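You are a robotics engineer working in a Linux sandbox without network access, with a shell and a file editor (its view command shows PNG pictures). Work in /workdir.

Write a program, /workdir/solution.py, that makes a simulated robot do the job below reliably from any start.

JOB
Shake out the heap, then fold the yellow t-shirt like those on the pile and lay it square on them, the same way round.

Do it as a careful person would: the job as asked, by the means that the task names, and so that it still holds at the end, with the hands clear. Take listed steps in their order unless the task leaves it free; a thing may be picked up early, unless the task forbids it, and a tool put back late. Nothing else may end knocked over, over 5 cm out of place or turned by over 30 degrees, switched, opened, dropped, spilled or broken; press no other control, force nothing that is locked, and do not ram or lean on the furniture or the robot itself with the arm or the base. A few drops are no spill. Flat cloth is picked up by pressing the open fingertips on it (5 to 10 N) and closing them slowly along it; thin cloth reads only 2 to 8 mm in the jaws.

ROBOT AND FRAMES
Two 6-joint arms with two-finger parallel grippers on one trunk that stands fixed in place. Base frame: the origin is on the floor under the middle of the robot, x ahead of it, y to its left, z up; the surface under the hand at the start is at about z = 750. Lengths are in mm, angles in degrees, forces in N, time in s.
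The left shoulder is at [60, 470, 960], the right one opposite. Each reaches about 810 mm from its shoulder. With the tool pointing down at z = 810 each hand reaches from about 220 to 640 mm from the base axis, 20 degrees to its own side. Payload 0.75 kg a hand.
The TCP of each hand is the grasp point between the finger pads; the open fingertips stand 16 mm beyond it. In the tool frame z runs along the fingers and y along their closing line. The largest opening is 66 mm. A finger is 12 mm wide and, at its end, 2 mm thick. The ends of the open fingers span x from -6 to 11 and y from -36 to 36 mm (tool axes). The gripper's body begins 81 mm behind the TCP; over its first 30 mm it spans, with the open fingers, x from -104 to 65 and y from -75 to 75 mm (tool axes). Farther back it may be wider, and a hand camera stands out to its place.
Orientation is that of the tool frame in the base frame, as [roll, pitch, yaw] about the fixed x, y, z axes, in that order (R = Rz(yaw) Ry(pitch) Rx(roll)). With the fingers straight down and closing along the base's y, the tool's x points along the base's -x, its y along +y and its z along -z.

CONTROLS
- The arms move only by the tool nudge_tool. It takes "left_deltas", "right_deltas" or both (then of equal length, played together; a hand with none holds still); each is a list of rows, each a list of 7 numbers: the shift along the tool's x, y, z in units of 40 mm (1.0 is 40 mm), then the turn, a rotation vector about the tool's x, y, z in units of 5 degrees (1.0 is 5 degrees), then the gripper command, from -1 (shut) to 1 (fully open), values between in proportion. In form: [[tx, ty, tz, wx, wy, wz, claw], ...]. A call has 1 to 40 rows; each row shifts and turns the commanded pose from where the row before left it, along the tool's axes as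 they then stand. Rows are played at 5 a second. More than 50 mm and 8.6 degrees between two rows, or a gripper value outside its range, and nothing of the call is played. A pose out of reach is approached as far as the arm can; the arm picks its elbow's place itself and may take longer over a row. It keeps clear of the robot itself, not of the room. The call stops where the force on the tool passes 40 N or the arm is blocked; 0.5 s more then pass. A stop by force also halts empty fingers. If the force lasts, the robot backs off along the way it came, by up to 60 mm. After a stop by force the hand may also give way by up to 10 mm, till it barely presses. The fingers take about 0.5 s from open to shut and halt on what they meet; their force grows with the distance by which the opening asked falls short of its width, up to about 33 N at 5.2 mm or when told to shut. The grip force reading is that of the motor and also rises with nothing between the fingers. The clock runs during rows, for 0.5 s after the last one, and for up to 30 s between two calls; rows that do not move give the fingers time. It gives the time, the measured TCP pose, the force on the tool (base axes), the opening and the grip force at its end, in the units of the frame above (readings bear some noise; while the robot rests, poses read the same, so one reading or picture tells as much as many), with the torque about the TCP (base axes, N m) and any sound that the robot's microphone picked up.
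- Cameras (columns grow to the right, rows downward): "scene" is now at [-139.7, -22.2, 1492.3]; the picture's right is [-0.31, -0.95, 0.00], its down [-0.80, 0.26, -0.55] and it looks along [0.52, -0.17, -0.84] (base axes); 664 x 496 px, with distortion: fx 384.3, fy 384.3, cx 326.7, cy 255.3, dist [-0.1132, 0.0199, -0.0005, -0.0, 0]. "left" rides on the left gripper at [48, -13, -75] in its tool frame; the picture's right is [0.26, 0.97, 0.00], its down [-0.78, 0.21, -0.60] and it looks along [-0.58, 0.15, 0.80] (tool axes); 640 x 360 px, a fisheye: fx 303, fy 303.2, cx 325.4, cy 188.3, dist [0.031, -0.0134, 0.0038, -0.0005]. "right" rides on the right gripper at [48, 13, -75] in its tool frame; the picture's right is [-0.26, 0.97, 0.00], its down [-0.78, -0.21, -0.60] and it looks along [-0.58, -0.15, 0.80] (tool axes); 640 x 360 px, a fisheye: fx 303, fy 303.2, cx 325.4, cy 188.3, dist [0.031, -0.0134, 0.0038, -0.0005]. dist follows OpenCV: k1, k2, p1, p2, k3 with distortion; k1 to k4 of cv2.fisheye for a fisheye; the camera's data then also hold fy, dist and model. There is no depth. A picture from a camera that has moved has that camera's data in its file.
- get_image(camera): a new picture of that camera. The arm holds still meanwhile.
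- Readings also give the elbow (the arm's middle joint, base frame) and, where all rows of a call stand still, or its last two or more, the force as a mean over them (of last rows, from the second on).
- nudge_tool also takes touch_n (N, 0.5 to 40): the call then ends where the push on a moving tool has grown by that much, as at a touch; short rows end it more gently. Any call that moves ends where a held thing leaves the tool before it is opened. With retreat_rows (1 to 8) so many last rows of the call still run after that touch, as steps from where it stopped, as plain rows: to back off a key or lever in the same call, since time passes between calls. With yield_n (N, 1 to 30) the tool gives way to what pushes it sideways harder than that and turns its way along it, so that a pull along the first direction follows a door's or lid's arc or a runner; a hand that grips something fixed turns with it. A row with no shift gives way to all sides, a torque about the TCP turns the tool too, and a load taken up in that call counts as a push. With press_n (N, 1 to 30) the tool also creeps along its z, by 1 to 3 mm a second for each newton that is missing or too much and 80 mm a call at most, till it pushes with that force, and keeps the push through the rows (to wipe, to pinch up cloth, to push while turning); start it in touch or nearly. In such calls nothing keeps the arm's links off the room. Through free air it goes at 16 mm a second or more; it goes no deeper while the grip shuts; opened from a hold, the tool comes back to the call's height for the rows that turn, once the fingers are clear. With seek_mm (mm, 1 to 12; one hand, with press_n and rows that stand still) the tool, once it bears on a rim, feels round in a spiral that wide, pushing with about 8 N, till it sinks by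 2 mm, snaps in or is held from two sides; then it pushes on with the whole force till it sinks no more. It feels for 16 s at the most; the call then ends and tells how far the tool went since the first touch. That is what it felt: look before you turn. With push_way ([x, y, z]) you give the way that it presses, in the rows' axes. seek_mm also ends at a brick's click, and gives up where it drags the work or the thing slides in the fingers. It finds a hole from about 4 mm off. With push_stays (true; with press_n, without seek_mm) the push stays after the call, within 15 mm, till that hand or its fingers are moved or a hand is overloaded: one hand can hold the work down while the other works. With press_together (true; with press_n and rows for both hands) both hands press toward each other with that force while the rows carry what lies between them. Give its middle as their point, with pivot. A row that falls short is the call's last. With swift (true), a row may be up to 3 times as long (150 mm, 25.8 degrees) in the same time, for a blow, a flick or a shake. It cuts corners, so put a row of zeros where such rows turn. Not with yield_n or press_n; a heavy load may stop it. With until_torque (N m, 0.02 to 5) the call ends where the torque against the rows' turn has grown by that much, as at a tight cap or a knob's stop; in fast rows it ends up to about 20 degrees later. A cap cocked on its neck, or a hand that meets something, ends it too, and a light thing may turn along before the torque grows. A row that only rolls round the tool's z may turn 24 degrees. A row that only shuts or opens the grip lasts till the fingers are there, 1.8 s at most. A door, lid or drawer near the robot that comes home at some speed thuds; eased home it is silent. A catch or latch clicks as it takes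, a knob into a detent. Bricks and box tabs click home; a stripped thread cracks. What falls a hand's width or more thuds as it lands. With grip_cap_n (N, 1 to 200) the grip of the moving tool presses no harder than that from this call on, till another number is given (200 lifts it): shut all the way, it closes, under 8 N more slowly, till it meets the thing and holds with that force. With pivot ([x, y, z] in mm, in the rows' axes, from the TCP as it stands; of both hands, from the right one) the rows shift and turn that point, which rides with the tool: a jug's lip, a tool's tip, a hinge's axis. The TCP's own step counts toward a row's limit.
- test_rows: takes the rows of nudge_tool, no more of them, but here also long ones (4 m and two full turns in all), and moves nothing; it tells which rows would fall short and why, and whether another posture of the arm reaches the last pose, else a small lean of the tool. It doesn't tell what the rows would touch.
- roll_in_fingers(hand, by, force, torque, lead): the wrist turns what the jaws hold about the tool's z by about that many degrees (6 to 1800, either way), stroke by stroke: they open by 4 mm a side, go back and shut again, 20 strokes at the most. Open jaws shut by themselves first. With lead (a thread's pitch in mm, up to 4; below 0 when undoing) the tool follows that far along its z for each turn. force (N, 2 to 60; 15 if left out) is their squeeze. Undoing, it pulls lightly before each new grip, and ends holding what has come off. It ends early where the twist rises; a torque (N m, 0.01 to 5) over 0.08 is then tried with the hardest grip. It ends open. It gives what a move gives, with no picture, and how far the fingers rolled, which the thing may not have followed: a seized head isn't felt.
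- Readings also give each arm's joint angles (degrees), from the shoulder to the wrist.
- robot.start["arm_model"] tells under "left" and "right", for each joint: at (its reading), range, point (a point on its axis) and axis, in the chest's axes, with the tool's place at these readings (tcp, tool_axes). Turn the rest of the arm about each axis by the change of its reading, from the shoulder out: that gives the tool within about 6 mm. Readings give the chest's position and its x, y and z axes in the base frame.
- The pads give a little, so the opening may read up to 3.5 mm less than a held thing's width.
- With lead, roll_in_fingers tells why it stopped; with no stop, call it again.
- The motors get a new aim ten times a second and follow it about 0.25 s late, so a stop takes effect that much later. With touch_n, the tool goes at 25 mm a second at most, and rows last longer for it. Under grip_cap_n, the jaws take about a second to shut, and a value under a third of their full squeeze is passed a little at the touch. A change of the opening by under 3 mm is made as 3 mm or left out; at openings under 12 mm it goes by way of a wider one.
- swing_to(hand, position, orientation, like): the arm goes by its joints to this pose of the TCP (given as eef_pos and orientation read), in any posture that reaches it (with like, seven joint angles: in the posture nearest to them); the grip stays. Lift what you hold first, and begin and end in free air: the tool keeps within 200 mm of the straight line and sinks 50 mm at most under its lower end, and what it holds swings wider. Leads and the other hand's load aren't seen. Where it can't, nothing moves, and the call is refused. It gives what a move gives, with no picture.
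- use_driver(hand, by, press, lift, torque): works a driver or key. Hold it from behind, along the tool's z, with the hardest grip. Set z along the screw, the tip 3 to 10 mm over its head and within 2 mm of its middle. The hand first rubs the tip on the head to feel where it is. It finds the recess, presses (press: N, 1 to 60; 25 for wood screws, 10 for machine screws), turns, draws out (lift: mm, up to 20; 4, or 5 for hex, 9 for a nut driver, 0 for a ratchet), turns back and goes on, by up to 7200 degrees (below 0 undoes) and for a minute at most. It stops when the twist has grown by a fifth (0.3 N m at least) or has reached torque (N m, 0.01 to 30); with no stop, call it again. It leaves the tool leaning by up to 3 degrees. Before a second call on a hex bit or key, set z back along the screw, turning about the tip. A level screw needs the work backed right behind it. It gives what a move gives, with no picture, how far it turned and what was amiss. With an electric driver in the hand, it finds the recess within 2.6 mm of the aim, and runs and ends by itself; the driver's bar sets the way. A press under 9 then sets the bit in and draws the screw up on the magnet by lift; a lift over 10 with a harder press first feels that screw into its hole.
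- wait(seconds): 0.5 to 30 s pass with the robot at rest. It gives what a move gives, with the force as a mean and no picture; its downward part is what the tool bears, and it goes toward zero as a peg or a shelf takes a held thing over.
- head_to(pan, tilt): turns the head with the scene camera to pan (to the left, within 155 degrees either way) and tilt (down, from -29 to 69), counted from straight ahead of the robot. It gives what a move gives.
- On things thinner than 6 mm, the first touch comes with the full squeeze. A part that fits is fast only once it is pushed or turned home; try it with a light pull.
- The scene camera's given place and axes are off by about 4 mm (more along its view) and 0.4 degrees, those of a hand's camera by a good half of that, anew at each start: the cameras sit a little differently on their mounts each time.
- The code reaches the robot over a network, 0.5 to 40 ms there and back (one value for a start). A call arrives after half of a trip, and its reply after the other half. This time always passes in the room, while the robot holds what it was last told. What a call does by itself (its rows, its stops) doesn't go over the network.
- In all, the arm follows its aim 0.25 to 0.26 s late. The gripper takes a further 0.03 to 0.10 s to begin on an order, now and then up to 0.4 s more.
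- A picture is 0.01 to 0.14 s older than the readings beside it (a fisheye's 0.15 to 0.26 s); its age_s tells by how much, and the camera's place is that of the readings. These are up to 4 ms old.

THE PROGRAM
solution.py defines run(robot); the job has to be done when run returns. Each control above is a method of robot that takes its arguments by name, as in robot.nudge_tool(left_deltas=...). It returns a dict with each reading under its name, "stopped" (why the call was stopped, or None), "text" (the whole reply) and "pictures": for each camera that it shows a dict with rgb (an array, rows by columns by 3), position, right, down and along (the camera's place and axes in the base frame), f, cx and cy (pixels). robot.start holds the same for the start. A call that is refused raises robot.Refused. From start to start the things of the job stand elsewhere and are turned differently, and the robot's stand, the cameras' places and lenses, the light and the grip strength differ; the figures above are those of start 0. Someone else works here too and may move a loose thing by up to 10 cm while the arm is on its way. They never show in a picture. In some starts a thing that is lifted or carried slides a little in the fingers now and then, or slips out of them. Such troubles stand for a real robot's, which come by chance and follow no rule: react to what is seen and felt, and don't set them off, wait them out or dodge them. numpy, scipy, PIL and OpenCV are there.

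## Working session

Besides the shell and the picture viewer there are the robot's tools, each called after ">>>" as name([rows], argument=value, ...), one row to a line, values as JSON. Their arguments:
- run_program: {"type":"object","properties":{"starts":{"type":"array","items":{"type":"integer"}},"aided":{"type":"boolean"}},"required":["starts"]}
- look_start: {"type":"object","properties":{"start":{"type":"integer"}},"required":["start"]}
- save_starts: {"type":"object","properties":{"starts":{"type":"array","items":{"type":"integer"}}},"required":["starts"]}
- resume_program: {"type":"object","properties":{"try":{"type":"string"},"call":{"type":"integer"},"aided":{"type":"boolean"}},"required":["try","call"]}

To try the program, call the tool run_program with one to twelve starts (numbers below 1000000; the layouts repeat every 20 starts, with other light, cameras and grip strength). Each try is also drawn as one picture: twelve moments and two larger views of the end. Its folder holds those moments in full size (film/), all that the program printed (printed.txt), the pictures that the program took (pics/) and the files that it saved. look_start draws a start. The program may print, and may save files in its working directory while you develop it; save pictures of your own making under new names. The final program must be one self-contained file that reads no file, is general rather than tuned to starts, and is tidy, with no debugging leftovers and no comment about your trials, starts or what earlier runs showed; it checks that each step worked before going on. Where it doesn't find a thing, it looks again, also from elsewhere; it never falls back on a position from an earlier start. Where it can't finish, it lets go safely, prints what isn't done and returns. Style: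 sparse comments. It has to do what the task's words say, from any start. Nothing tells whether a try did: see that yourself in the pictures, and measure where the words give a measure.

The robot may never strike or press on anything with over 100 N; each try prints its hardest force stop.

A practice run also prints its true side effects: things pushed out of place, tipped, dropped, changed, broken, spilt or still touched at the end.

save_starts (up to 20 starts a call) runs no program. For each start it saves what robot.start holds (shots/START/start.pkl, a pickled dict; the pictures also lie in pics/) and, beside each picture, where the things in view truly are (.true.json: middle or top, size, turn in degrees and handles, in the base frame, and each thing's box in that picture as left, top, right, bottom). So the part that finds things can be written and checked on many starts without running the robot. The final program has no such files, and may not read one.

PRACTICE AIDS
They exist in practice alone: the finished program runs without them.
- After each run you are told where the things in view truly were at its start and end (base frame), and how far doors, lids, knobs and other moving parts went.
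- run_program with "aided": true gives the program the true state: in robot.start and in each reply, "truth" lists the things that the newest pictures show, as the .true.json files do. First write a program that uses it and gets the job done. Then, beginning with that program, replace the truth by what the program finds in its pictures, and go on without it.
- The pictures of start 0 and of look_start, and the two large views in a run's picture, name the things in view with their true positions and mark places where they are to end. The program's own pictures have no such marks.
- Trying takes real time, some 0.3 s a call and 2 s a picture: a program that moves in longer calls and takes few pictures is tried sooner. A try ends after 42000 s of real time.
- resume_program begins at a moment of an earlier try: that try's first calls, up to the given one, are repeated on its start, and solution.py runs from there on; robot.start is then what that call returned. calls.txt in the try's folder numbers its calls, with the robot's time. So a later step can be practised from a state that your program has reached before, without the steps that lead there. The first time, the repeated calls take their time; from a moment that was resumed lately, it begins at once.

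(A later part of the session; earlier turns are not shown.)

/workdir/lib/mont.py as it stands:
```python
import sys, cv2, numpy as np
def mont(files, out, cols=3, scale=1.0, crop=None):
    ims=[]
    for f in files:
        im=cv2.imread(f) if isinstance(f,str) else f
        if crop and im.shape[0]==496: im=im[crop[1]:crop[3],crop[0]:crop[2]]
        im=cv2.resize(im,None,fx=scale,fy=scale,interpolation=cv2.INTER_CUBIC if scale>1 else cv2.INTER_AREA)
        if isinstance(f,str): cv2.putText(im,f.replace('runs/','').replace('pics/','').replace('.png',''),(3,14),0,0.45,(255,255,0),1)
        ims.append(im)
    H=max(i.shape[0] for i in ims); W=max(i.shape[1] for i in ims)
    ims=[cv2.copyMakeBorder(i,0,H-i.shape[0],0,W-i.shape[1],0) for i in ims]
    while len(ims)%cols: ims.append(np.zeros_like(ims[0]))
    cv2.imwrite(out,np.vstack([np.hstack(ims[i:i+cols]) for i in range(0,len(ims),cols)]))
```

```bash
cd /workdir; ls; ls m lib runs; wc -l m/*.py lib/*.py; cat m/a_base.py
```

```text
lib
m
pics
runs
shots
solution.py
start0
tmp
lib:
base0.py
cam.py
com3.py
dry.py
dry4.py
exp1.py
exp2.py
exp3.py
exp4.py
exp5.py
fake.py
ik.py
mont.py
push.py
show.py
t1.py
view.py
vis0.py
vis1.py

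m:
a_base.py
b_vis.py
c_push.py
dbg.py
dry6.py
dry7.py
fake.py
reg.py
t_reg.py
x6.py
x7.py

runs:
002_start10
003_start0
004_start0
004_start5
004_start9
005_start0
005_start1
005_start11
005_start14
005_start19
005_start3
005_start4
005_start7
006_start0
006_start1
006_start11
006_start13
006_start14
006_start16
006_start18
006_start19
006_start3
006_start4
006_start7
006_start9
007_start11
007_start19
007_start3
008_start0
008_start1
008_start11
008_start13
008_start14
008_start15
008_start19
008_start3
008_start4
008_start7
008_start8
008_start9
009_start3
010_start15
011_start3
012_start3
013_start3
014_start3
   185 m/a_base.py
   153 m/b_vis.py
   108 m/c_push.py
    36 m/dbg.py
    19 m/dry6.py
    20 m/dry7.py
    22 m/fake.py
    45 m/reg.py
    21 m/t_reg.py
   106 m/x6.py
   105 m/x7.py
   141 lib/base0.py
    33 lib/cam.py
   128 lib/com3.py
    26 lib/dry.py
    32 lib/dry4.py
   141 lib/exp1.py
    24 lib/exp2.py
   150 lib/exp3.py
   130 lib/exp4.py
   126 lib/exp5.py
    49 lib/fake.py
    25 lib/ik.py
    13 lib/mont.py
   103 lib/push.py
    24 lib/show.py
    20 lib/t1.py
    20 lib/view.py
   101 lib/vis0.py
    26 lib/vis1.py
  2132 total
"""Shakes out a heaped t-shirt, folds it and lays it on the pile."""
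import cv2
import numpy as np
from scipy import ndimage as ndi
from scipy.optimize import least_squares
from scipy.spatial.transform import Rotation as Rot

TABLE = 750
HANDS = ('left', 'right')
SIDE = {'left': 1, 'right': -1}
SHOULDER = {h: np.array([60., 470 * SIDE[h], 960]) for h in HANDS}
TIP, WRIST = 16, 216
HAND_BODY = np.array([[x, y, -97] for x in (-30, 30) for y in (-75, 75)] + [[65, 25, -97], [65, -25, -97]])


class Trouble(Exception):
    pass


# ---------------------------------------------------------------- geometry

def dirv(a):
    return np.array([np.cos(np.radians(a)), np.sin(np.radians(a))])


def axes(a):
    return dirv(a), dirv(a + 90)


def heading(v):
    return np.degrees(np.arctan2(v[1], v[0]))


def wrap(a, period=360):
    return (a + period / 2) % period - period / 2


def v3(xy, z=0):
    return np.array([xy[0], xy[1], z], float)


def rot(axis, deg):
    return Rot.from_rotvec(np.asarray(axis, float) * np.radians(deg)).as_matrix()


def tool(a, pitch, side=0):
    """Fingers leaning toward heading a and closing across it, then tipped sideways."""
    return rot(v3(dirv(a)), side) @ rot([0, 0, 1], a) @ rot([0, -1, 0], pitch) @ np.diag([-1., 1, -1])


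def radial(h, p):
    return heading(np.asarray(p)[:2] - SHOULDER[h][:2])


def reachable(h, p, R):
    """Whether fingertip poses are clear of the joints' limits, the straight wrist and the robot's platform."""
    z = R[..., 2]
    w = p - WRIST * z - SHOULDER[h]
    d = np.linalg.norm(w, axis=-1)
    turn, rise = np.arctan2(w[..., 1], w[..., 0]), np.arcsin(w[..., 2] / d)
    bend = np.arccos(np.minimum(d / 606, 1))
    fore = np.stack([np.cos(rise - bend) * np.cos(turn), np.cos(rise - bend) * np.sin(turn), np.sin(rise - bend)], -1)
    across = np.stack([-np.sin(turn), np.cos(turn), 0 * turn], -1)
    hinge = np.cross(fore, z)
    pitch = np.degrees(np.arccos((fore * z).sum(-1).clip(-1, 1)))
    twist = np.degrees(np.arctan2((z * across).sum(-1), (hinge * across).sum(-1)))
    roll = np.degrees(np.arctan2((hinge * R[..., 0]).sum(-1), (hinge * R[..., 1]).sum(-1)))
    body = np.asarray(p)[..., None, :] + HAND_BODY @ np.swapaxes(R, -1, -2)
    clear = ((body[..., 0] > 178) | (body[..., 2] > 850)).all(-1) & ((w[..., 0] > 160) | (w[..., 2] > -70))
    return ((d < 596) & (d > 170) & (np.degrees(rise + bend) > 11) & (pitch > 12) & (pitch < 120)
            & (abs(twist) < 130) & (abs(roll) < 168) & clear)


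LEANS = np.array([np.eye(3)] + [rot(v3(dirv(a)), t) for t in range(2, 72, 2) for a in range(0, 360, 10)])


def fit(h, p, R, opening=None):
    """The reachable pose at p whose orientation is nearest to R."""
    p = np.array(p, float)
    ok = reachable(h, p, LEANS @ R)
    if not ok.any():
        raise Trouble('a place is out of reach')
    return p, LEANS[ok.argmax()] @ R, opening


def outward(h, p, pitch=0, opening=None):
    """A pose at p that leans away from the shoulder, by pitch if the arm can."""
    options = np.array([tool(radial(h, p), t) for t in sorted(range(75), key=lambda t: abs(t - pitch))])
    return fit(h, p, options[reachable(h, np.array(p, float), options).argmax()], opening)


# ---------------------------------------------------------------- arms

class Arms:
    """Moves the fingertips through poses (place, orientation, opening) in the base frame."""

    def __init__(self, robot):
        self.robot, self.state = robot, robot.start
        self.aim = {h: self.pose(h) for h in HANDS}
        self.opening = {h: self.width(h) for h in HANDS}
        self.adrift = set()

    def pose(self, h):
        R = Rot.from_euler('xyz', self.state[h + '_orientation'], degrees=True).as_matrix()
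        return self.state[h + '_eef_pos'] + TIP * R[:, 2], R

    def lag(self, h):
        return self.pose(h)[0] - self.aim[h][0]

    def width(self, h):
        return self.state[h + '_gripper_width']

    def picture(self, camera='scene'):
        return self.robot.get_image(camera=camera)['pictures'][camera]

    def rows(self, h, goal, count):
        (p0, R), (p1, R1, opening) = self.aim[h], goal
        opening = self.opening[h] if opening is None else opening
        turn = Rot.from_matrix(R.T @ R1).as_rotvec() / count
        rows = []
        for w in np.linspace(self.opening[h], opening, count + 1)[1:]:
            after = R @ Rot.from_rotvec(turn).as_matrix()
            shift = R.T @ ((p1 - p0) / count - TIP * (after[:, 2] - R[:, 2]))
            rows.append([*(shift / 40).tolist(), *(np.degrees(turn) / 5).tolist(), float(np.clip(w / 33 - 1, -1, 1))])
            R = after
        self.aim[h], self.opening[h] = (p1, R1), opening
        return rows

    def move(self, *legs, swift=False):
        """A leg gives each hand a pose or a function for one, and may give its least 'rows' or its longest 'step'."""
        used = [h for h in HANDS if any(h in leg for leg in legs)]
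        rows, scale = {h: [] for h in used}, 3 if swift else 1
        for leg in legs:
            goals = {h: leg.get(h, (*self.aim[h], None)) for h in used}
            goals = {h: g(self, h) if callable(g) else g for h, g in goals.items()}
            count = leg.get('rows', 1)
            for h, (p, R, _) in goals.items():
                p0, R0 = self.aim[h]
                way = np.linalg.norm(p - p0 - TIP * (R[:, 2] - R0[:, 2]))
                turn = np.degrees(Rot.from_matrix(R0.T @ R).magnitude())
                count = max(count, way / leg.get('step', 46 * scale), turn / (8.3 * scale))
            for h in used:
                rows[h] += self.rows(h, goals[h], int(np.ceil(count - 1e-6)))
        for i in range(0, len(rows[used[0]]), 40):
            self.state = self.robot.nudge_tool(swift=swift, **{h + '_deltas': rows[h][i:i + 40] for h in used})
            if self.state['stopped'] or 'out of reach' in self.state['text']:
                self.aim.update({h: self.pose(h) for h in used})
                self.adrift.update(used)
                raise Trouble(self.state['stopped'] or 'a move fell short')

    def softness(self, h):
        """Millimetres the hand yields upward per newton."""
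        return 0.35 + 1.7 * (max(0, np.linalg.norm(self.aim[h][0][:2] - SHOULDER[h][:2]) - 400) / 300) ** 2

    def press(self, hands, force=11):
        for _ in range(8):
            missing = {h: force - max(self.state[h + '_contact_force'][2], 2) for h in hands}
            leg = {h: by((0, 0, -(f + 1) * self.softness(h))) for h, f in missing.items() if f > 2}
            if not leg:
                return
            self.move(leg)
        raise Trouble('the fingers found nothing to press on')

    def park(self):
        rest = {h: (np.array([290., SIDE[h] * 500, 1030]), tool(-SIDE[h] * 10, 0), 46) for h in HANDS}
        for h in sorted(self.adrift):
            p, R, _ = rest[h]
            self.state = self.robot.swing_to(
                hand=h, position=(p - TIP * R[:, 2]).tolist(), like=[0, 0, 0, 95, 0, 85, 0],
                orientation=Rot.from_matrix(R).as_euler('xyz', degrees=True).tolist())
            self.aim[h] = p, R
            self.adrift.remove(h)
        self.move(rest, swift=True)


def by(shift=(0, 0, 0), opening=None, back=0):
    def goal(arms, h):
        p, R = arms.aim[h]
        return fit(h, p + shift - back * R[:, 2], R, opening)
    return goal


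def each(goal, hands=HANDS, **options):
    return dict({h: goal for h in hands}, **options)
```

```bash
cd /workdir; cat m/b_vis.py m/c_push.py m/dbg.py m/x7.py
```

```text
# ---------------------------------------------------------------- seeing

RES = 2.0
XS, YS = np.arange(1000, 150, -RES), np.arange(800, -800, -RES)


def project(pic, points):
    d = np.asarray(points, float) - pic['position']
    x, y, z = d @ pic['right'], d @ pic['down'], d @ pic['along']
    k = np.asarray(pic['dist'], float)
    if pic.get('model') == 'fisheye':
        r = np.hypot(x, y) + 1e-9
        t = np.arctan2(r, z)
        s = t * (1 + k[0] * t**2 + k[1] * t**4 + k[2] * t**6 + k[3] * t**8) / r
        u, v = x * s, y * s
    else:
        x, y = x / np.maximum(z, 1e-3), y / np.maximum(z, 1e-3)
        r2 = x * x + y * y
        s = 1 + k[0] * r2 + k[1] * r2**2 + k[4] * r2**3
        u = x * s + 2 * k[2] * x * y + k[3] * (r2 + 2 * x * x)
        v = y * s + k[2] * (r2 + 2 * y * y) + 2 * k[3] * x * y
    return np.stack([pic['f'] * u + pic['cx'], pic.get('fy', pic['f']) * v + pic['cy']], -1)


def sample(pic, xy, z):
    uv = project(pic, np.dstack([xy, np.broadcast_to(z, xy.shape[:2])])).astype(np.float32)
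    return cv2.remap(np.ascontiguousarray(pic['rgb']), uv[..., 0], uv[..., 1], cv2.INTER_LINEAR).astype(np.float32)


def to_xy(px):
    px = np.asarray(px, float)
    return np.stack([XS[0] - RES * px[..., 1], YS[0] - RES * px[..., 0]], -1)


def to_px(xy):
    xy = np.asarray(xy, float)
    return np.stack([(YS[0] - xy[..., 1]) / RES, (XS[0] - xy[..., 0]) / RES], -1)


GRID = np.dstack(np.meshgrid(XS, YS, indexing='ij'))


def top_view(pic, z):
    """The picture laid out on the level z, in units of the table's colour."""
    im = sample(pic, GRID, z)
    (c0, r0), (c1, r1) = to_px([[750, 350], [250, -350]]).astype(int)
    table = im[r0:r1:3, c0:c1:3].reshape(-1, 3)
    return im / np.median(table[table[:, 2] >= np.percentile(table[:, 2], 60)], 0)


def yellow(im):
    r, g, b = im[..., 0] + 1e-3, im[..., 1], im[..., 2]
    m = (b < 0.68 * r) & (g > 0.70 * r) & (r > 0.2)
    return cv2.morphologyEx(m.astype(np.uint8), cv2.MORPH_OPEN, np.ones((3, 3), np.uint8))


def corners(pose, hu, hv):
    e, n = axes(pose[2])
    return np.array([pose[:2] + su * hu * e + sv * hv * n for su, sv in ((1, 1), (-1, 1), (-1, -1), (1, -1))])


def shirt_mask(pic, pile, z):
    m = yellow(top_view(pic, z))
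    cam = np.asarray(pic['position'])
    hidden = [cam[:2] + (corners(pile, hu, hv) - cam[:2]) * (cam[2] - z) / (cam[2] - top)
              for top, hu, hv in ((750, 134, 124), (810, 124, 104))]
    cv2.fillConvexPoly(m, cv2.convexHull(to_px(np.vstack(hidden)).astype(np.int32)), 0)
    count, labels, stats, middles = cv2.connectedComponentsWithStats(m)
    near = [i for i in range(1, count) if abs(to_xy(middles[i])[1]) < 500 and to_xy(middles[i])[0] < 850]
    return ndi.binary_fill_holes(labels == max(near, key=lambda i: stats[i, 4])).astype(np.uint8)


def outline(mask):
    c = max(cv2.findContours(mask, cv2.RETR_EXTERNAL, cv2.CHAIN_APPROX_NONE)[0], key=len)[:, 0]
    return to_xy(ndi.gaussian_filter1d(c.astype(float), 1.5, axis=0, mode='wrap'))


def edge_points(scene, mask, thick, eye):
    """The cloth's silhouette as another camera at eye would see it, with outward normals."""
    C = outline(mask)[::3]
    t = np.roll(C, -2, 0) - np.roll(C, 2, 0)
    N = np.stack([t[:, 1], -t[:, 0]], -1) / (np.linalg.norm(t, axis=1, keepdims=True) + 1e-9)
    N *= np.sign(((C - C.mean(0)) * N).sum())

    def height(cam):
        away = C - cam[:2]
        return TABLE + 2 + (thick - 2) * np.clip(.3 + (N * away).sum(1) / np.linalg.norm(away, axis=1), 0, 1)
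    cam = np.asarray(scene['position'])
    C = cam[:2] + (C - cam[:2]) * ((cam[2] - height(cam)) / (cam[2] - TABLE - thick / 2))[:, None]
    return np.column_stack([C, height(np.asarray(eye))]), np.column_stack([N, 0 * N[:, 0]])


def hand_offset(pic, tip, P, N):
    """How far the fingertips truly are from where they are read: fits the hand camera's pose to the cloth's edge."""
    im = cv2.GaussianBlur(pic['rgb'], (0, 0), 1).astype(np.float32) + 1e-3
    light = im[..., 0] / np.percentile(im[..., 0], 85)
    cloth = (im[..., 2] < 0.6 * im[..., 0]) & (im[..., 1] > .66 * im[..., 0]) & (light > 0.15)
    above_fingers = np.arange(len(im))[:, None] < 95
    side = cloth.astype(np.float32) - (~cloth & ((light > 0.35) | above_fingers & (light > 0.05)))
    x, prior = np.zeros(6), np.array([7, 7, 3, 3, 3, 3.])

    def seen(y, Q):
        return project(pic, tip + (Q - tip - y[:3]) @ rot(y[3:], 1))
    for reach in (44, 30, 20, 12, 8, 6):
        uv = seen(x, P)
        normal = (seen(x, P + np.cross([0, 0, 1], N)) - uv)[:, ::-1] * [1, -1]
        normal *= (np.sign((normal * (seen(x, P + N) - uv)).sum(1)) / (np.linalg.norm(normal, axis=1) + 1e-9))[:, None]
        line = (uv[:, None] + np.arange(-reach - 4, reach + 5)[:, None] * normal[:, None]).astype(np.float32)
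        profile = cv2.remap(side, line[..., 0], line[..., 1], cv2.INTER_LINEAR)
        edge = ndi.correlate1d(profile, np.array([1, 1, 1, 1, 0, -1, -1, -1, -1]) / 8, axis=1)[:, 4:-4]
        k = np.argmax(edge - 0.2 * abs(np.arange(-reach, reach + 1)) / reach, 1)
        good = edge[np.arange(len(k)), k] > 0.7
        if good.sum() < 15:
            return np.zeros(6)
        target = (uv + (k - reach)[:, None] * normal)[good]
        sigma, soft = 750 / np.linalg.norm(P[good] - pic['position'], axis=1) + 0.5, max(1, reach / 8)

        def residual(y):
            r = ((seen(y, P[good]) - target) * normal[good]).sum(1) / sigma
            return np.r_[0.35 * np.sign(r) * soft * np.sqrt(np.log1p((r / soft) ** 2)), y / prior]
        x = least_squares(residual, x, max_nfev=8).x
    return x


def strip_frame(C, a=0, depth=(30, 380)):
    """The middle of the hem and the heading from the collar to the hem, from the two side edges."""
    for _ in range(3):
        e, n = axes(a)
        u, v = C @ e, C @ n
        hem = np.percentile(u, 95)
        band = (u < hem - depth[0]) & (u > max(hem - depth[1], u.min() + 50))
        mid = (v[band].max() + v[band].min()) / 2
        sides = [np.polyfit(u[on] - hem, v[on], 1) for on in (band & (v > mid), band & (v < mid))]
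        origin = hem * e + (sides[0][1] + sides[1][1]) / 2 * n
        a += np.degrees(np.arctan((sides[0][0] + sides[1][0]) / 2))
    return origin, a


def packet_frame(C, a):
    a += wrap(cv2.minAreaRect(C.astype(np.float32))[2] - a, 90)
    e, n = axes(a)
    return np.percentile(C @ e, [8, 92]).mean() * e + np.percentile(C @ n, [10, 90]).mean() * n, a


def local(C, origin, a):
    e, n = axes(a)
    return (C - origin) @ e, (C - origin) @ n


def half_width(u, v, at):
    return np.percentile(v[(abs(u - at) < 10) & (v > 0)], 80)


# ---------------------------------------------------------------- sliding the board

BOARD = np.array([130., 120.])
RIM = np.array([(x, y) for x in (-1, -.5, 0, .5, 1) for y in (-1, -.5, 0, .5, 1) if max(abs(x), abs(y)) == 1]) * BOARD
WAYS = [(h, pitch) for h in ('right', 'left') for pitch in (14, 25, 38, 48)]


def turned(v, a):
    c, s = np.cos(np.radians(a)), np.sin(np.radians(a))
    return np.stack([c * v[..., 0] - s * v[..., 1], s * v[..., 0] + c * v[..., 1]], -1)


def compose(p, d):
    return np.concatenate([p[..., :2] + turned(d[..., :2], p[..., 2]), p[..., 2:] + d[..., 2:]], -1)


def stroke_table():
    """Contact points with their edge's normal, and the board's motion every 12 mm, in the board's frame."""
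    contacts, motions = [], []
    for edge in range(4):
        for along in np.linspace(-80, 80, 9):
            for slant in (-20, -10, 0, 10, 20):
                c = -BOARD[edge % 2] * dirv(90 * edge) + along * dirv(90 * edge + 90)
                v = dirv(90 * edge + slant)
                a = np.degrees((c[0] * v[1] - c[1] * v[0]) / 20000) * 12 * np.arange(24)
                xy = np.vstack([[0, 0], np.cumsum(turned(12 * v, (a[1:] + a[:-1]) / 2), 0)])
                contacts.append([*c, 90 * edge])
                motions.append(np.column_stack([xy, a]))
    return np.array(contacts), np.array(motions)


CONTACTS, MOTIONS = stroke_table()


def clearance(mask):
    d = ndi.distance_transform_edt(mask == 0) * RES if mask.any() else np.full(mask.shape, 999.)

    def at(xy):
        c = np.round(to_px(xy)).astype(int)
        return d[c[..., 1].clip(0, d.shape[0] - 1), c[..., 0].clip(0, d.shape[1] - 1)]
    return at


def can_push(h, K, pitch):
    w = K[..., :2] - turned(np.array([WRIST * np.sin(np.radians(pitch)), 0]), K[..., 2]) - SHOULDER[h][:2]
    z = TABLE + WRIST * np.cos(np.radians(pitch)) - SHOULDER[h][2]
    d = np.sqrt((w ** 2).sum(-1) + z * z)
    return (d < 575) & (d > 225) & (w[..., 0] > 100) & (np.arcsin(z / d) + np.arccos(np.minimum(d / 606, 1)) > .24)


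def strokes_from(pose, free, pick=slice(None)):
    Q = compose(pose, MOTIONS[pick])
    K = compose(Q, CONTACTS[pick][:, None])
    rim = Q[..., None, :2] + turned(RIM, Q[..., None, 2])
    gap, near = free(rim).min(-1), rim[..., 0].min(-1)
    ok = (gap >= np.minimum(gap[:, :1], 16)) & (near >= np.minimum(near[:, :1], 190)) & (K[..., 0] > 265)
    ok &= free(compose(K[:, :1, None], np.array([[-25., y, 0] for y in (-35, 0, 35)]))[..., :2]).min(-1) > 18
    way = np.full(ok.shape, -1)
    for i, (h, pitch) in reversed(list(enumerate(WAYS))):
        way[np.logical_and.accumulate(ok & can_push(h, K, pitch), 1)] = i
    return Q, K, way


def miss(Q, goal):
    return np.hypot(np.linalg.norm(Q[..., :2] - goal[:2], axis=-1), 2 * (Q[..., 2] - goal[2]))


def plan_stroke(pose, goal, free):
    """The best next stroke, looking two strokes ahead."""
    Q, K, way = strokes_from(pose, free)
    cost = np.where(way >= 0, miss(Q, goal), 1e9)
    cost[:, 0] = 1e9
    if cost.min() > 14:
        for i in range(0, len(Q), 2):
            for j in range(3, Q.shape[1], 3):
                if cost[i, j] < miss(pose, goal) + 30 and i // 5 % 2 == 0:
                    Q2, _, way2 = strokes_from(Q[i, j], free, slice(0, None, 4))
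                    after = np.where(way2 >= 0, miss(Q2, goal), 1e9).min()
                    cost[i, j] = min(cost[i, j], after + 10 + .05 * miss(Q[i, j], goal))
    i, j = np.unravel_index(np.argmin(cost), cost.shape)
    return (K[i, :j + 1], *WAYS[way[i, j]]) if cost[i, j] < miss(pose, goal) - 3 else None


def stroke(arms, K, h, pitch):
    flip = rot([0, 0, 1], 180 * (abs(wrap(K[0, 2] - radial(h, K[0]))) > 95))

    def at(k, back, z):
        return {h: fit(h, v3(k[:2] - back * dirv(k[2]), z), tool(k[2], pitch) @ flip, 66), 'step': 46 if z > 770 else 25}
    arms.move(at(K[0], 40, 930), at(K[0], 32, 785), at(K[0], 32, 762))
    arms.press([h], 9)
    z = arms.aim[h][0][2] + 1 + 9 * arms.softness(h)
    arms.move(at(K[0], 32, z + 3), *[at(k, 5, z) for k in [*K[:-1:2], K[-1]]], {})
    behind = -arms.lag(h)[:2] @ dirv(K[-1, 2])
    if behind > 4:
        arms.move(at(K[-1], 5 - min(behind, 20), z))
    arms.move(at(K[-1], 30, z + 10), at(K[-1], 45, 930))


def dock(mask):
    """Where the board is clear of the cloth and best within the left hand's reach."""
    free = clearance(mask)
    Q = np.stack(np.meshgrid(np.arange(340, 480, 5.), np.arange(-330, -100, 5.), [12., 18, 24]), -1).reshape(-1, 3)
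    rim = Q[:, None, :2] + turned(RIM, Q[:, None, 2])
    ok = (free(rim).min(1) > 22) & (rim[..., 0].min(1) > 205)
    far = np.linalg.norm(compose(Q, np.array([90., 70, 0]))[:, :2] - SHOULDER['left'][:2], axis=1)
    return Q[np.argmin(far + 1e3 * ~ok)]


# ---------------------------------------------------------------- development only
import time, sys
LOG = open('log.txt', 'w')
def print(*a):
    LOG.write(' '.join(str(np.round(x, 1)) if isinstance(x, (float, np.floating, np.ndarray)) else str(x) for x in a) + '\n'); LOG.flush()
KNOWN = ('clock', 'left_', 'right_', 'chest', 'head pan', 'left joints allow', 'right joints allow')
class Spy:
    def __init__(s, robot):
        s.r = robot; s.start = robot.start; s.Refused = robot.Refused; s.n = 0; s.truth = robot.start.get('truth'); s.arms = None
    def __getattr__(s, name):
        def call(**k):
            f = sys._getframe(1); tags = []
            while f and f.f_code.co_name != 'run':
                if f.f_code.co_name not in ('move', 'picture', '<dictcomp>', '<listcomp>', 'call'): tags.append(f.f_code.co_name)
                if isinstance(f.f_locals.get('self'), Arms): s.arms = f.f_locals['self']
                f = f.f_back
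            t = time.time(); r = getattr(s.r, name)(**k); s.n += name != 'get_image' or 1
            if r.get('truth') and (name != 'get_image' or k['camera'] == 'scene') and any(t['name'] == 't-shirt' for t in r['truth']): s.truth = r['truth']
            print(f'#{s.n}', name, '<'.join(tags[:3]) + ('.' + k['camera'][0] if name == 'get_image' else ''), 'dt %.0f' % (time.time() - t), time.strftime('%H:%M'), 'clock', r.get('clock'), 'stop', r.get('stopped'))
            for l in r['text'].split('\n'):
                if not l.startswith(KNOWN) and l != 'taken': print('    TEXT', l)
            for h in HANDS:
                if h + '_deltas' not in k and k.get('hand') != h or 'left_eef_pos' not in r: continue
                R = Rot.from_euler('xyz', r[h + '_orientation'], degrees=True).as_matrix(); p = r[h + '_eef_pos'] + TIP * R[:, 2]
                print('   ', h[0], p.round().astype(int).tolist(), 'lag', (p - s.arms.aim[h][0]).round().astype(int).tolist(), 'F', np.round(r[h + '_contact_force']).astype(int).tolist(), 'w', r[h + '_gripper_width'], 'q', np.round(r[h + '_joint angles'][4:]).astype(int).tolist())
            if name == 'get_image' and k['camera'] == 'scene':
                for t in r.get('truth', []) or []:
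                    if t.get('name') == 't-shirt': print('    T', np.array(t['own_corners'], int).tolist(), t['neck'], t['lies_open'], t['top_z'])
            return r
        return call
    def thing(s, name):
        return max((t for t in s.truth if t['name'] == name), key=lambda t: t['centre'][2])
    def true(s, name):
        t = s.thing(name)
        return np.array([*t['centre'][:2], wrap(t['yaw'] + 90)])

class Job:
    def __init__(self, robot):
        self.arms = Arms(robot); self.robot = robot

    def look(self, thick=8):
        self.pic, self.thick = self.arms.picture(), thick; z = TABLE + thick / 2
        self.pile = self.robot.true('folded t-shirt'); self.board = self.robot.true('shirt board')
        self.mask = shirt_mask(self.pic, self.pile, z)
        return outline(self.mask)

    def slide_board(self, goal, tol=22, cloth=True):
        for _ in range(5):
            if cloth: self.look(24)
            else: self.arms.picture(); self.board = self.robot.true('shirt board'); self.mask *= 0
            print('board', self.board, 'goal', goal)
            plan = miss(self.board, goal) > tol and plan_stroke(self.board, goal, clearance(self.mask))
            if not plan:
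                break
            stroke(self.arms, *plan)
            self.arms.park()

    def pinch(self, targets, opening):
        """targets: hand -> (place, orientation). Lines each hand up by its camera, presses and closes."""
        arms = self.arms
        def over(z):
            return {h: fit(h, v3(p, z) - 60 * R[:, 2], R, opening) for h, (p, R) in targets.items()}
        arms.move(over(850), over(790))
        down = {}
        for h, (p, R) in targets.items():
            pic = arms.picture(h)
            off = hand_offset(pic, arms.pose(h)[0], *edge_points(self.pic, self.mask, self.thick, pic['position']))
            print('   align', h, off)
            down[h] = fit(h, v3(p - off[:2], 762), R)
        arms.move({h: fit(h, v3(p, 790), R) for h, (p, R, _) in down.items()}, dict(down, step=20))
        arms.press(targets, 13)
        arms.move(each(by((0, 0, -3.3), 0), targets, rows=3), each(by((0, 0, 1.2)), targets))
        if min(arms.width(h) for h in targets) < 1: raise Trouble('empty')
        return {h: p[:2] for h, (p, _, _) in down.items()}

    def fold_half(self, want=216):
        arms = self.arms
        C = self.look(14)
        o, a = strip_frame(C); e, n = axes(a); u, v = local(C, o, a)
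        G = {h: o - 22 * e + SIDE[h] * (half_width(u, SIDE[h] * v, -25) - 20) * n for h in HANDS}
        G = self.pinch({h: (G[h], outward(h, v3(G[h], 742), 30)[1]) for h in HANDS}, 42)
        first = {h: arms.aim[h][1] for h in HANDS}
        def at(du, z):
            f = min(-du / 260, 1)
            return dict({h: fit(h, v3(G[h] + du * e - SIDE[h] * 4 * n, z), blend(first[h], tool(a - SIDE[h] * 90, 30), f)) for h in HANDS}, step=36)
        arms.move(at(0, 810), at(0, 925))
        u, v = local(self.look(14), o, a)
        top = u[abs(v) < 62].min()
        du = top + 90
        print('strip', o, a, 'top', top, 'du', du)
        arms.move(at(du * .35, 905), at(du * .75, 860), at(du * .96, 815), at(du, 785))
        for _ in range(2):
            u, v = local(self.look(30), o, a)
            length = np.median(u[(abs(v) < 55) & (u > top + 150)]) - top
            print('length', length)
            if length < want + 3: break
            du += 2 * np.clip(want - length, -20, 0)
            arms.move(at(du, 790), at(du, 785))
        arms.move(each(by(v3(-4 * e), 24), rows=2), each(by(v3(-32 * e, -2)), step=16), each(by((0, 0, 70), back=20)))
        arms.park()

    def turn_over(self, w=46, inset=20, roll=0):
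        arms = self.arms
        C = self.look(24); pc, pa = self.pile[:2], self.pile[2]
        c, a = packet_frame(C, 0); e, n = axes(a); u, v = local(C, c, a)
        top = np.percentile(u, 3)
        hw = {h: half_width(u, SIDE[h] * v, top + 175) for h in HANDS}
        end = {h: u[abs(SIDE[h] * v - hw[h] + inset) < 6].max() - 5 for h in HANDS}
        print('packet', c, a, 'top', top, 'hw', np.array(list(hw.values())), 'end', np.array(list(end.values())))
        G = {h: c + (end[h] - w / 2 + 6) * e + SIDE[h] * (hw[h] - inset) * n for h in HANDS}
        def hand(h, yaw, pitch, f, side=0):
            return tool(yaw - SIDE[h] * 90, pitch, side) @ rot([0, 0, 1], -SIDE[h] * roll * (1 - f))
        G = self.pinch({h: (G[h], hand(h, a, 28, 0, SIDE[h] * 8)) for h in HANDS}, w)
        arms.picture('left'); arms.picture('right')
        mid = (G['left'] + G['right']) / 2; half = (G['left'] - G['right']) @ n / 2 + 3
        L = np.mean(list(end.values())) - top - 12
        def at(m, yaw, z, f, pitch=28):
            return dict({h: fit(h, v3(m + SIDE[h] * half * dirv(yaw + 90), z), hand(h, yaw, pitch, f)) for h in HANDS}, step=36)
        hi = 55 if roll else 28
        arms.move(at(mid - 5 * e, a, 800, .05), at(mid - .25 * L * e, a, 765 + .65 * L, .25, hi), at(mid - .6 * L * e, a, 775 + L, .45, hi), at(mid - .6 * L * e, a, 870 + L, .5, hi))
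        arms.picture(); arms.picture('left')
        pe = dirv(pa); foot = pc + 95 * pe
        arms.move(at(foot, pa, 870 + L, .5, hi), {}, {}, at(foot - 5 * pe, pa, 822 + L, .5, hi))
        arms.picture(); arms.picture('left')
        way = [(.25, .9), (.55, .68), (.85, .35), (1, .08)]
        arms.move(*[at(foot - f * 195 * pe, pa, 812 + k * L, .5 + f / 2, hi) for f, k in way])
        arms.picture(); arms.picture('left'); arms.picture('right')
        arms.move(each(by(v3(-4 * pe), 26), rows=2), each(by(v3(-22 * pe, 2)), step=14), each(by((0, 0, 70), back=30)))
        arms.park()
        arms.picture()
        for h in HANDS:
            p = v3(pc + SIDE[h] * 110 * dirv(pa + 90), 900)
            arms.move({h: outward(h, p, 30, 66)}, swift=True); arms.picture(h); arms.park()

def blend(R0, R1, f):
    return Rot.from_rotvec(Rot.from_matrix(R1 @ R0.T).as_rotvec() * f).as_matrix() @ R0

def run(robot):
    job = Job(Spy(robot)); job.arms.adrift.update(HANDS); job.arms.park()
    job.turn_over()
```

```bash
cd /workdir; ls runs | tail -3; cat m/a_base.py m/b_vis.py m/c_push.py m/dbg.py m/x7.py | diff - solution.py && echo same
```

```text
012_start3
013_start3
014_start3
same
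```

>>> resume_program(try="014_start3", call=69, aided=true)

```text
start 3: the program crashed; ended at 114 s after 14 calls; force stops 0; side effects: pile board was pushed out of place; bird shirt is still touched; picture: runs/015_start3/film.png
truly, at the start (base frame, mm): t-shirt middle [410.0, -9.0, 780.0], its own corners (two of the hem, then the upper outer ends) [[392.0, -28.0, 762.0], [416.0, -27.0, 751.0], [502.0, -63.0, 751.0], [343.0, 70.0, 766.0]], the middle of its top edge [448.0, 31.0, 752.0], 21% lying open; folded t-shirt middle [420.0, -435.0, 793.0], turned -60.0 degrees; folded t-shirt middle [420.0, -437.0, 772.0], turned -62.0 degrees; shirt board middle [419.0, -434.0, 756.0], turned -61.0 degrees
truly, at the end (base frame, mm): t-shirt middle [382.0, -30.0, 778.0], its own corners (two of the hem, then the upper outer ends) [[294.0, 17.0, 763.0], [301.0, -44.0, 764.0], [372.0, -96.0, 789.0], [398.0, 36.0, 766.0]], the middle of its top edge [273.0, -19.0, 752.0], 23% lying open; folded t-shirt middle [372.0, -276.0, 793.0], turned -82.0 degrees; folded t-shirt middle [375.0, -269.0, 772.0], turned -84.0 degrees; shirt board middle [372.0, -274.0, 756.0], turned -83.0 degrees
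Traceback (most recent call last):
  File "solution.py", line 587, in run
    job.turn_over()
    ~~~~~~~~~~~~~^^
  File "solution.py", line 567, in turn_over
    arms.move(at(mid - 5 * e, a, 800, .05), at(mid - .25 * L * e, a, 765 + .65 * L, .25, hi), at(mid - .6 * L * e, a, 775 + L, .45, hi), at(mid - .6 * L * e, a, 870 + L, .5, hi))
    ~~~~~~~~~^^^^^^^^^^^^^^^^^^^^^^^^^^^^^^^^^^^^^^^^^^^^^^^^^^^^^^^^^^^^^^^^^^^^^^^^^^^^^^^^^^^^^^^^^^^^^^^^^^^^^^^^^^^^^^^^^^^^^^^^^^^^^^^^^^^^^^^^^^^^^^^^^^^^^^^^^^^^^^^^^^^^^
  File "solution.py", line 149, in move
    raise Trouble(self.state['stopped'] or 'a move fell short')
<run_path>.Trouble: stopped in row 4 (left hand): the held thing left the tool; the commanded pose is now the measured one
```

```bash
cd /workdir; cat runs/015_start3/log.txt; ls runs/015_start3/pics runs/015_start3/film; cat lib/view.py
```

```text
#1 swing_to park dt 1 08:37 clock 103.8 stop None
    l [290, 501, 1026] lag [-6, -3, 2] F [6, 2, 2] w 46.2 q [0, 88, -18]
#2 swing_to park dt 1 08:37 clock 104.5 stop None
    r [288, -499, 1023] lag [-1, 0, 1] F [1, 2, -3] w 45.9 q [0, 88, -17]
#3 nudge_tool park dt 1 08:37 clock 105.2 stop None
    l [290, 501, 1026] lag [0, 1, -4] F [6, 2, 2] w 46.2 q [0, 88, -18]
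    r [288, -499, 1023] lag [-2, 1, -7] F [1, 1, -1] w 45.9 q [0, 88, -17]
#4 get_image look<turn_over.s dt 1 08:37 clock None stop None
    T [[277, 7, 765], [294, -37, 761], [380, -92, 763], [377, 50, 766]] [264.0, -23.0, 752.0] 0.3 790.0
packet [374.8 -15.4] 0.0 top -117.1 hw [90.2 90.6] end [104.2 106.9]
#5 nudge_tool pinch<turn_over dt 4 08:37 clock 108.4 stop None
    l [454, 88, 839] lag [-1, 5, -4] F [2, -1, 2] w 46.2 q [28, 39, -73]
    r [456, -119, 840] lag [-1, -5, -3] F [2, 1, 3] w 45.9 q [30, 39, -78]
#6 get_image pinch<turn_over.l dt 3 08:38 clock None stop None
   align left [ 4.9  5.   0.3 -3.4 -1.9  1.2]
#7 get_image pinch<turn_over.r dt 1 08:38 clock None stop None
   align right [ 5.7 -1.   2.1  2.8  3.8 -2.1]
#8 nudge_tool pinch<turn_over dt 12 08:38 clock 109.8 stop None
    l [455, 54, 756] lag [-2, 4, -6] F [-7, 6, 7] w 46.2 q [31, 32, -75]
    r [455, -90, 760] lag [-4, -5, -2] F [-6, -6, 8] w 46.2 q [35, 31, -82]
#9 nudge_tool press<pinch<turn_over dt 15 08:38 clock 110.6 stop None
    l [456, 52, 755] lag [-1, 2, 0] F [-6, 5, 10] w 46.2 q [32, 32, -76]
    r [457, -88, 760] lag [-2, -3, 2] F [-5, -5, 11] w 46.2 q [36, 30, -83]
#10 nudge_tool press<pinch<turn_over dt 12 08:38 clock 111.3 stop None
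    l [457, 50, 756] lag [0, 1, 4] F [-7, 6, 13] w 46.2 q [33, 31, -76]
#11 nudge_tool pinch<turn_over dt 27 08:39 clock 112.6 stop None
    l [453, 49, 752] lag [-4, -1, 2] F [-7, 6, 16] w 7.0 q [33, 31, -76]
    r [459, -86, 757] lag [0, 0, 2] F [-1, -1, 9] w 7.0 q [36, 30, -83]
#12 get_image turn_over.l dt 2 08:39 clock None stop None
#13 get_image turn_over.r dt 2 08:39 clock None stop None
#14 nudge_tool turn_over dt 28 08:39 clock 114.4 stop stopped in row 4 (left hand): the held thing left the tool; the commanded pose is now the measured one
    TEXT stopped in row 4 (left hand): the held thing left the tool; the commanded pose is now the measured one
    l [432, 58, 824] lag [100, 5, -257] F [-4, 4, 0] w 0.0 q [29, 48, -67]
    r [429, -94, 825] lag [98, -6, -255] F [-3, -2, -1] w 6.7 q [31, 46, -72]
runs/015_start3/film:
00_68s.png
01_76s.png
02_82s.png
03_82s.png
04_88s.png
05_93s.png
06_99s.png
07_105s.png
08_105s.png
09_105s.png
10_111s.png
11_114s.png

runs/015_start3/pics:
092_scene.json
092_scene.png
094_left.json
094_left.png
095_right.json
095_right.png
101_left.json
101_left.png
102_right.json
102_right.png
"""python3 lib/view.py cols size item...   item = RUN_START:tag[:k][@x0,x1,y0,y1] (raw crop) or a file path/glob"""
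import sys,glob; sys.path.insert(0,'/workdir/lib')
import show,cv2,numpy as np
from mont import mont
cols,size=int(sys.argv[1]),int(sys.argv[2]); T=[]
for it in sys.argv[3:]:
    crop=None
    if '@' in it: it,c=it.split('@'); crop=[int(x) for x in c.split(',')]
    if '/' in it: fs=sorted(glob.glob(it))
    else:
        d,t=it.split(':',1); r,s=d.split('_'); fs=[show.get(f'/workdir/runs/{r}_start{s}',t)]
    for f in fs:
        im=cv2.imread(f) if f else np.zeros((360,640,3),np.uint8)
        if crop: im=im[crop[2]:crop[3],crop[0]:crop[1]]
        k=size/max(im.shape[:2]); im=cv2.resize(im,None,fx=k,fy=k,interpolation=cv2.INTER_CUBIC)
        if '/' not in it: cv2.putText(im,it,(5,im.shape[0]-8),0,.55,(255,0,0),2)
        T.append(im)
H=max(t.shape[0] for t in T)
T=[cv2.copyMakeBorder(t,0,H-t.shape[0],0,size-t.shape[1],0) for t in T]
mont(T,'/workdir/tmp/o.png',cols)
```

View /workdir/runs/015_start3/film.png

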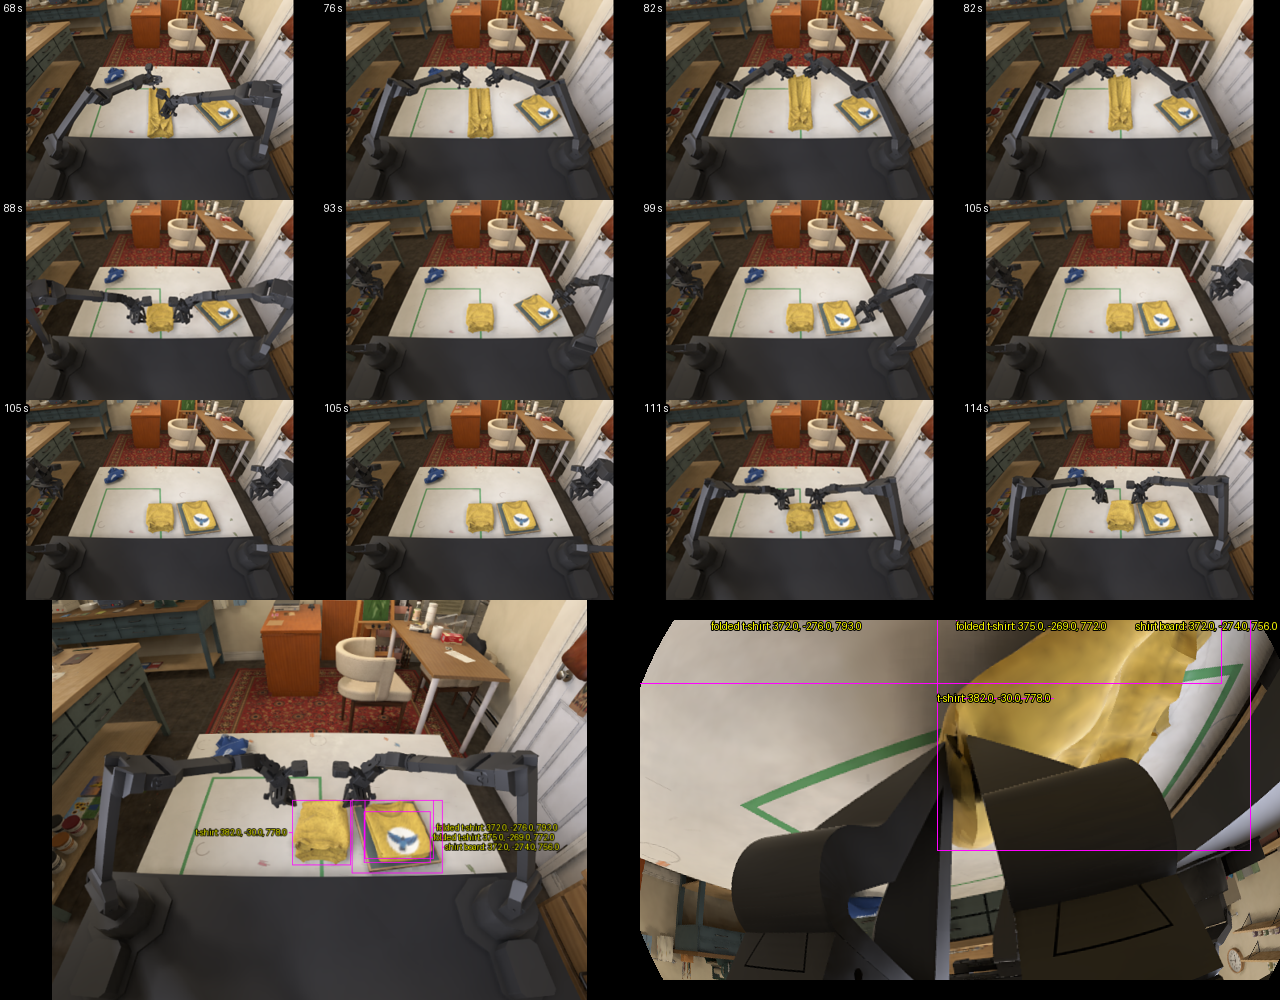

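```bash
cd /workdir; python3 lib/view.py 2 640 'runs/015_start3/pics/094_left.png' 'runs/015_start3/pics/095_right.png' 'runs/015_start3/pics/101_left.png' 'runs/015_start3/pics/102_right.png' 'runs/015_start3/pics/092_scene.png@240,500,200,380' 'runs/015_start3/film/11_114s.png@200,480,160,360'
```

```text
(no output)
```

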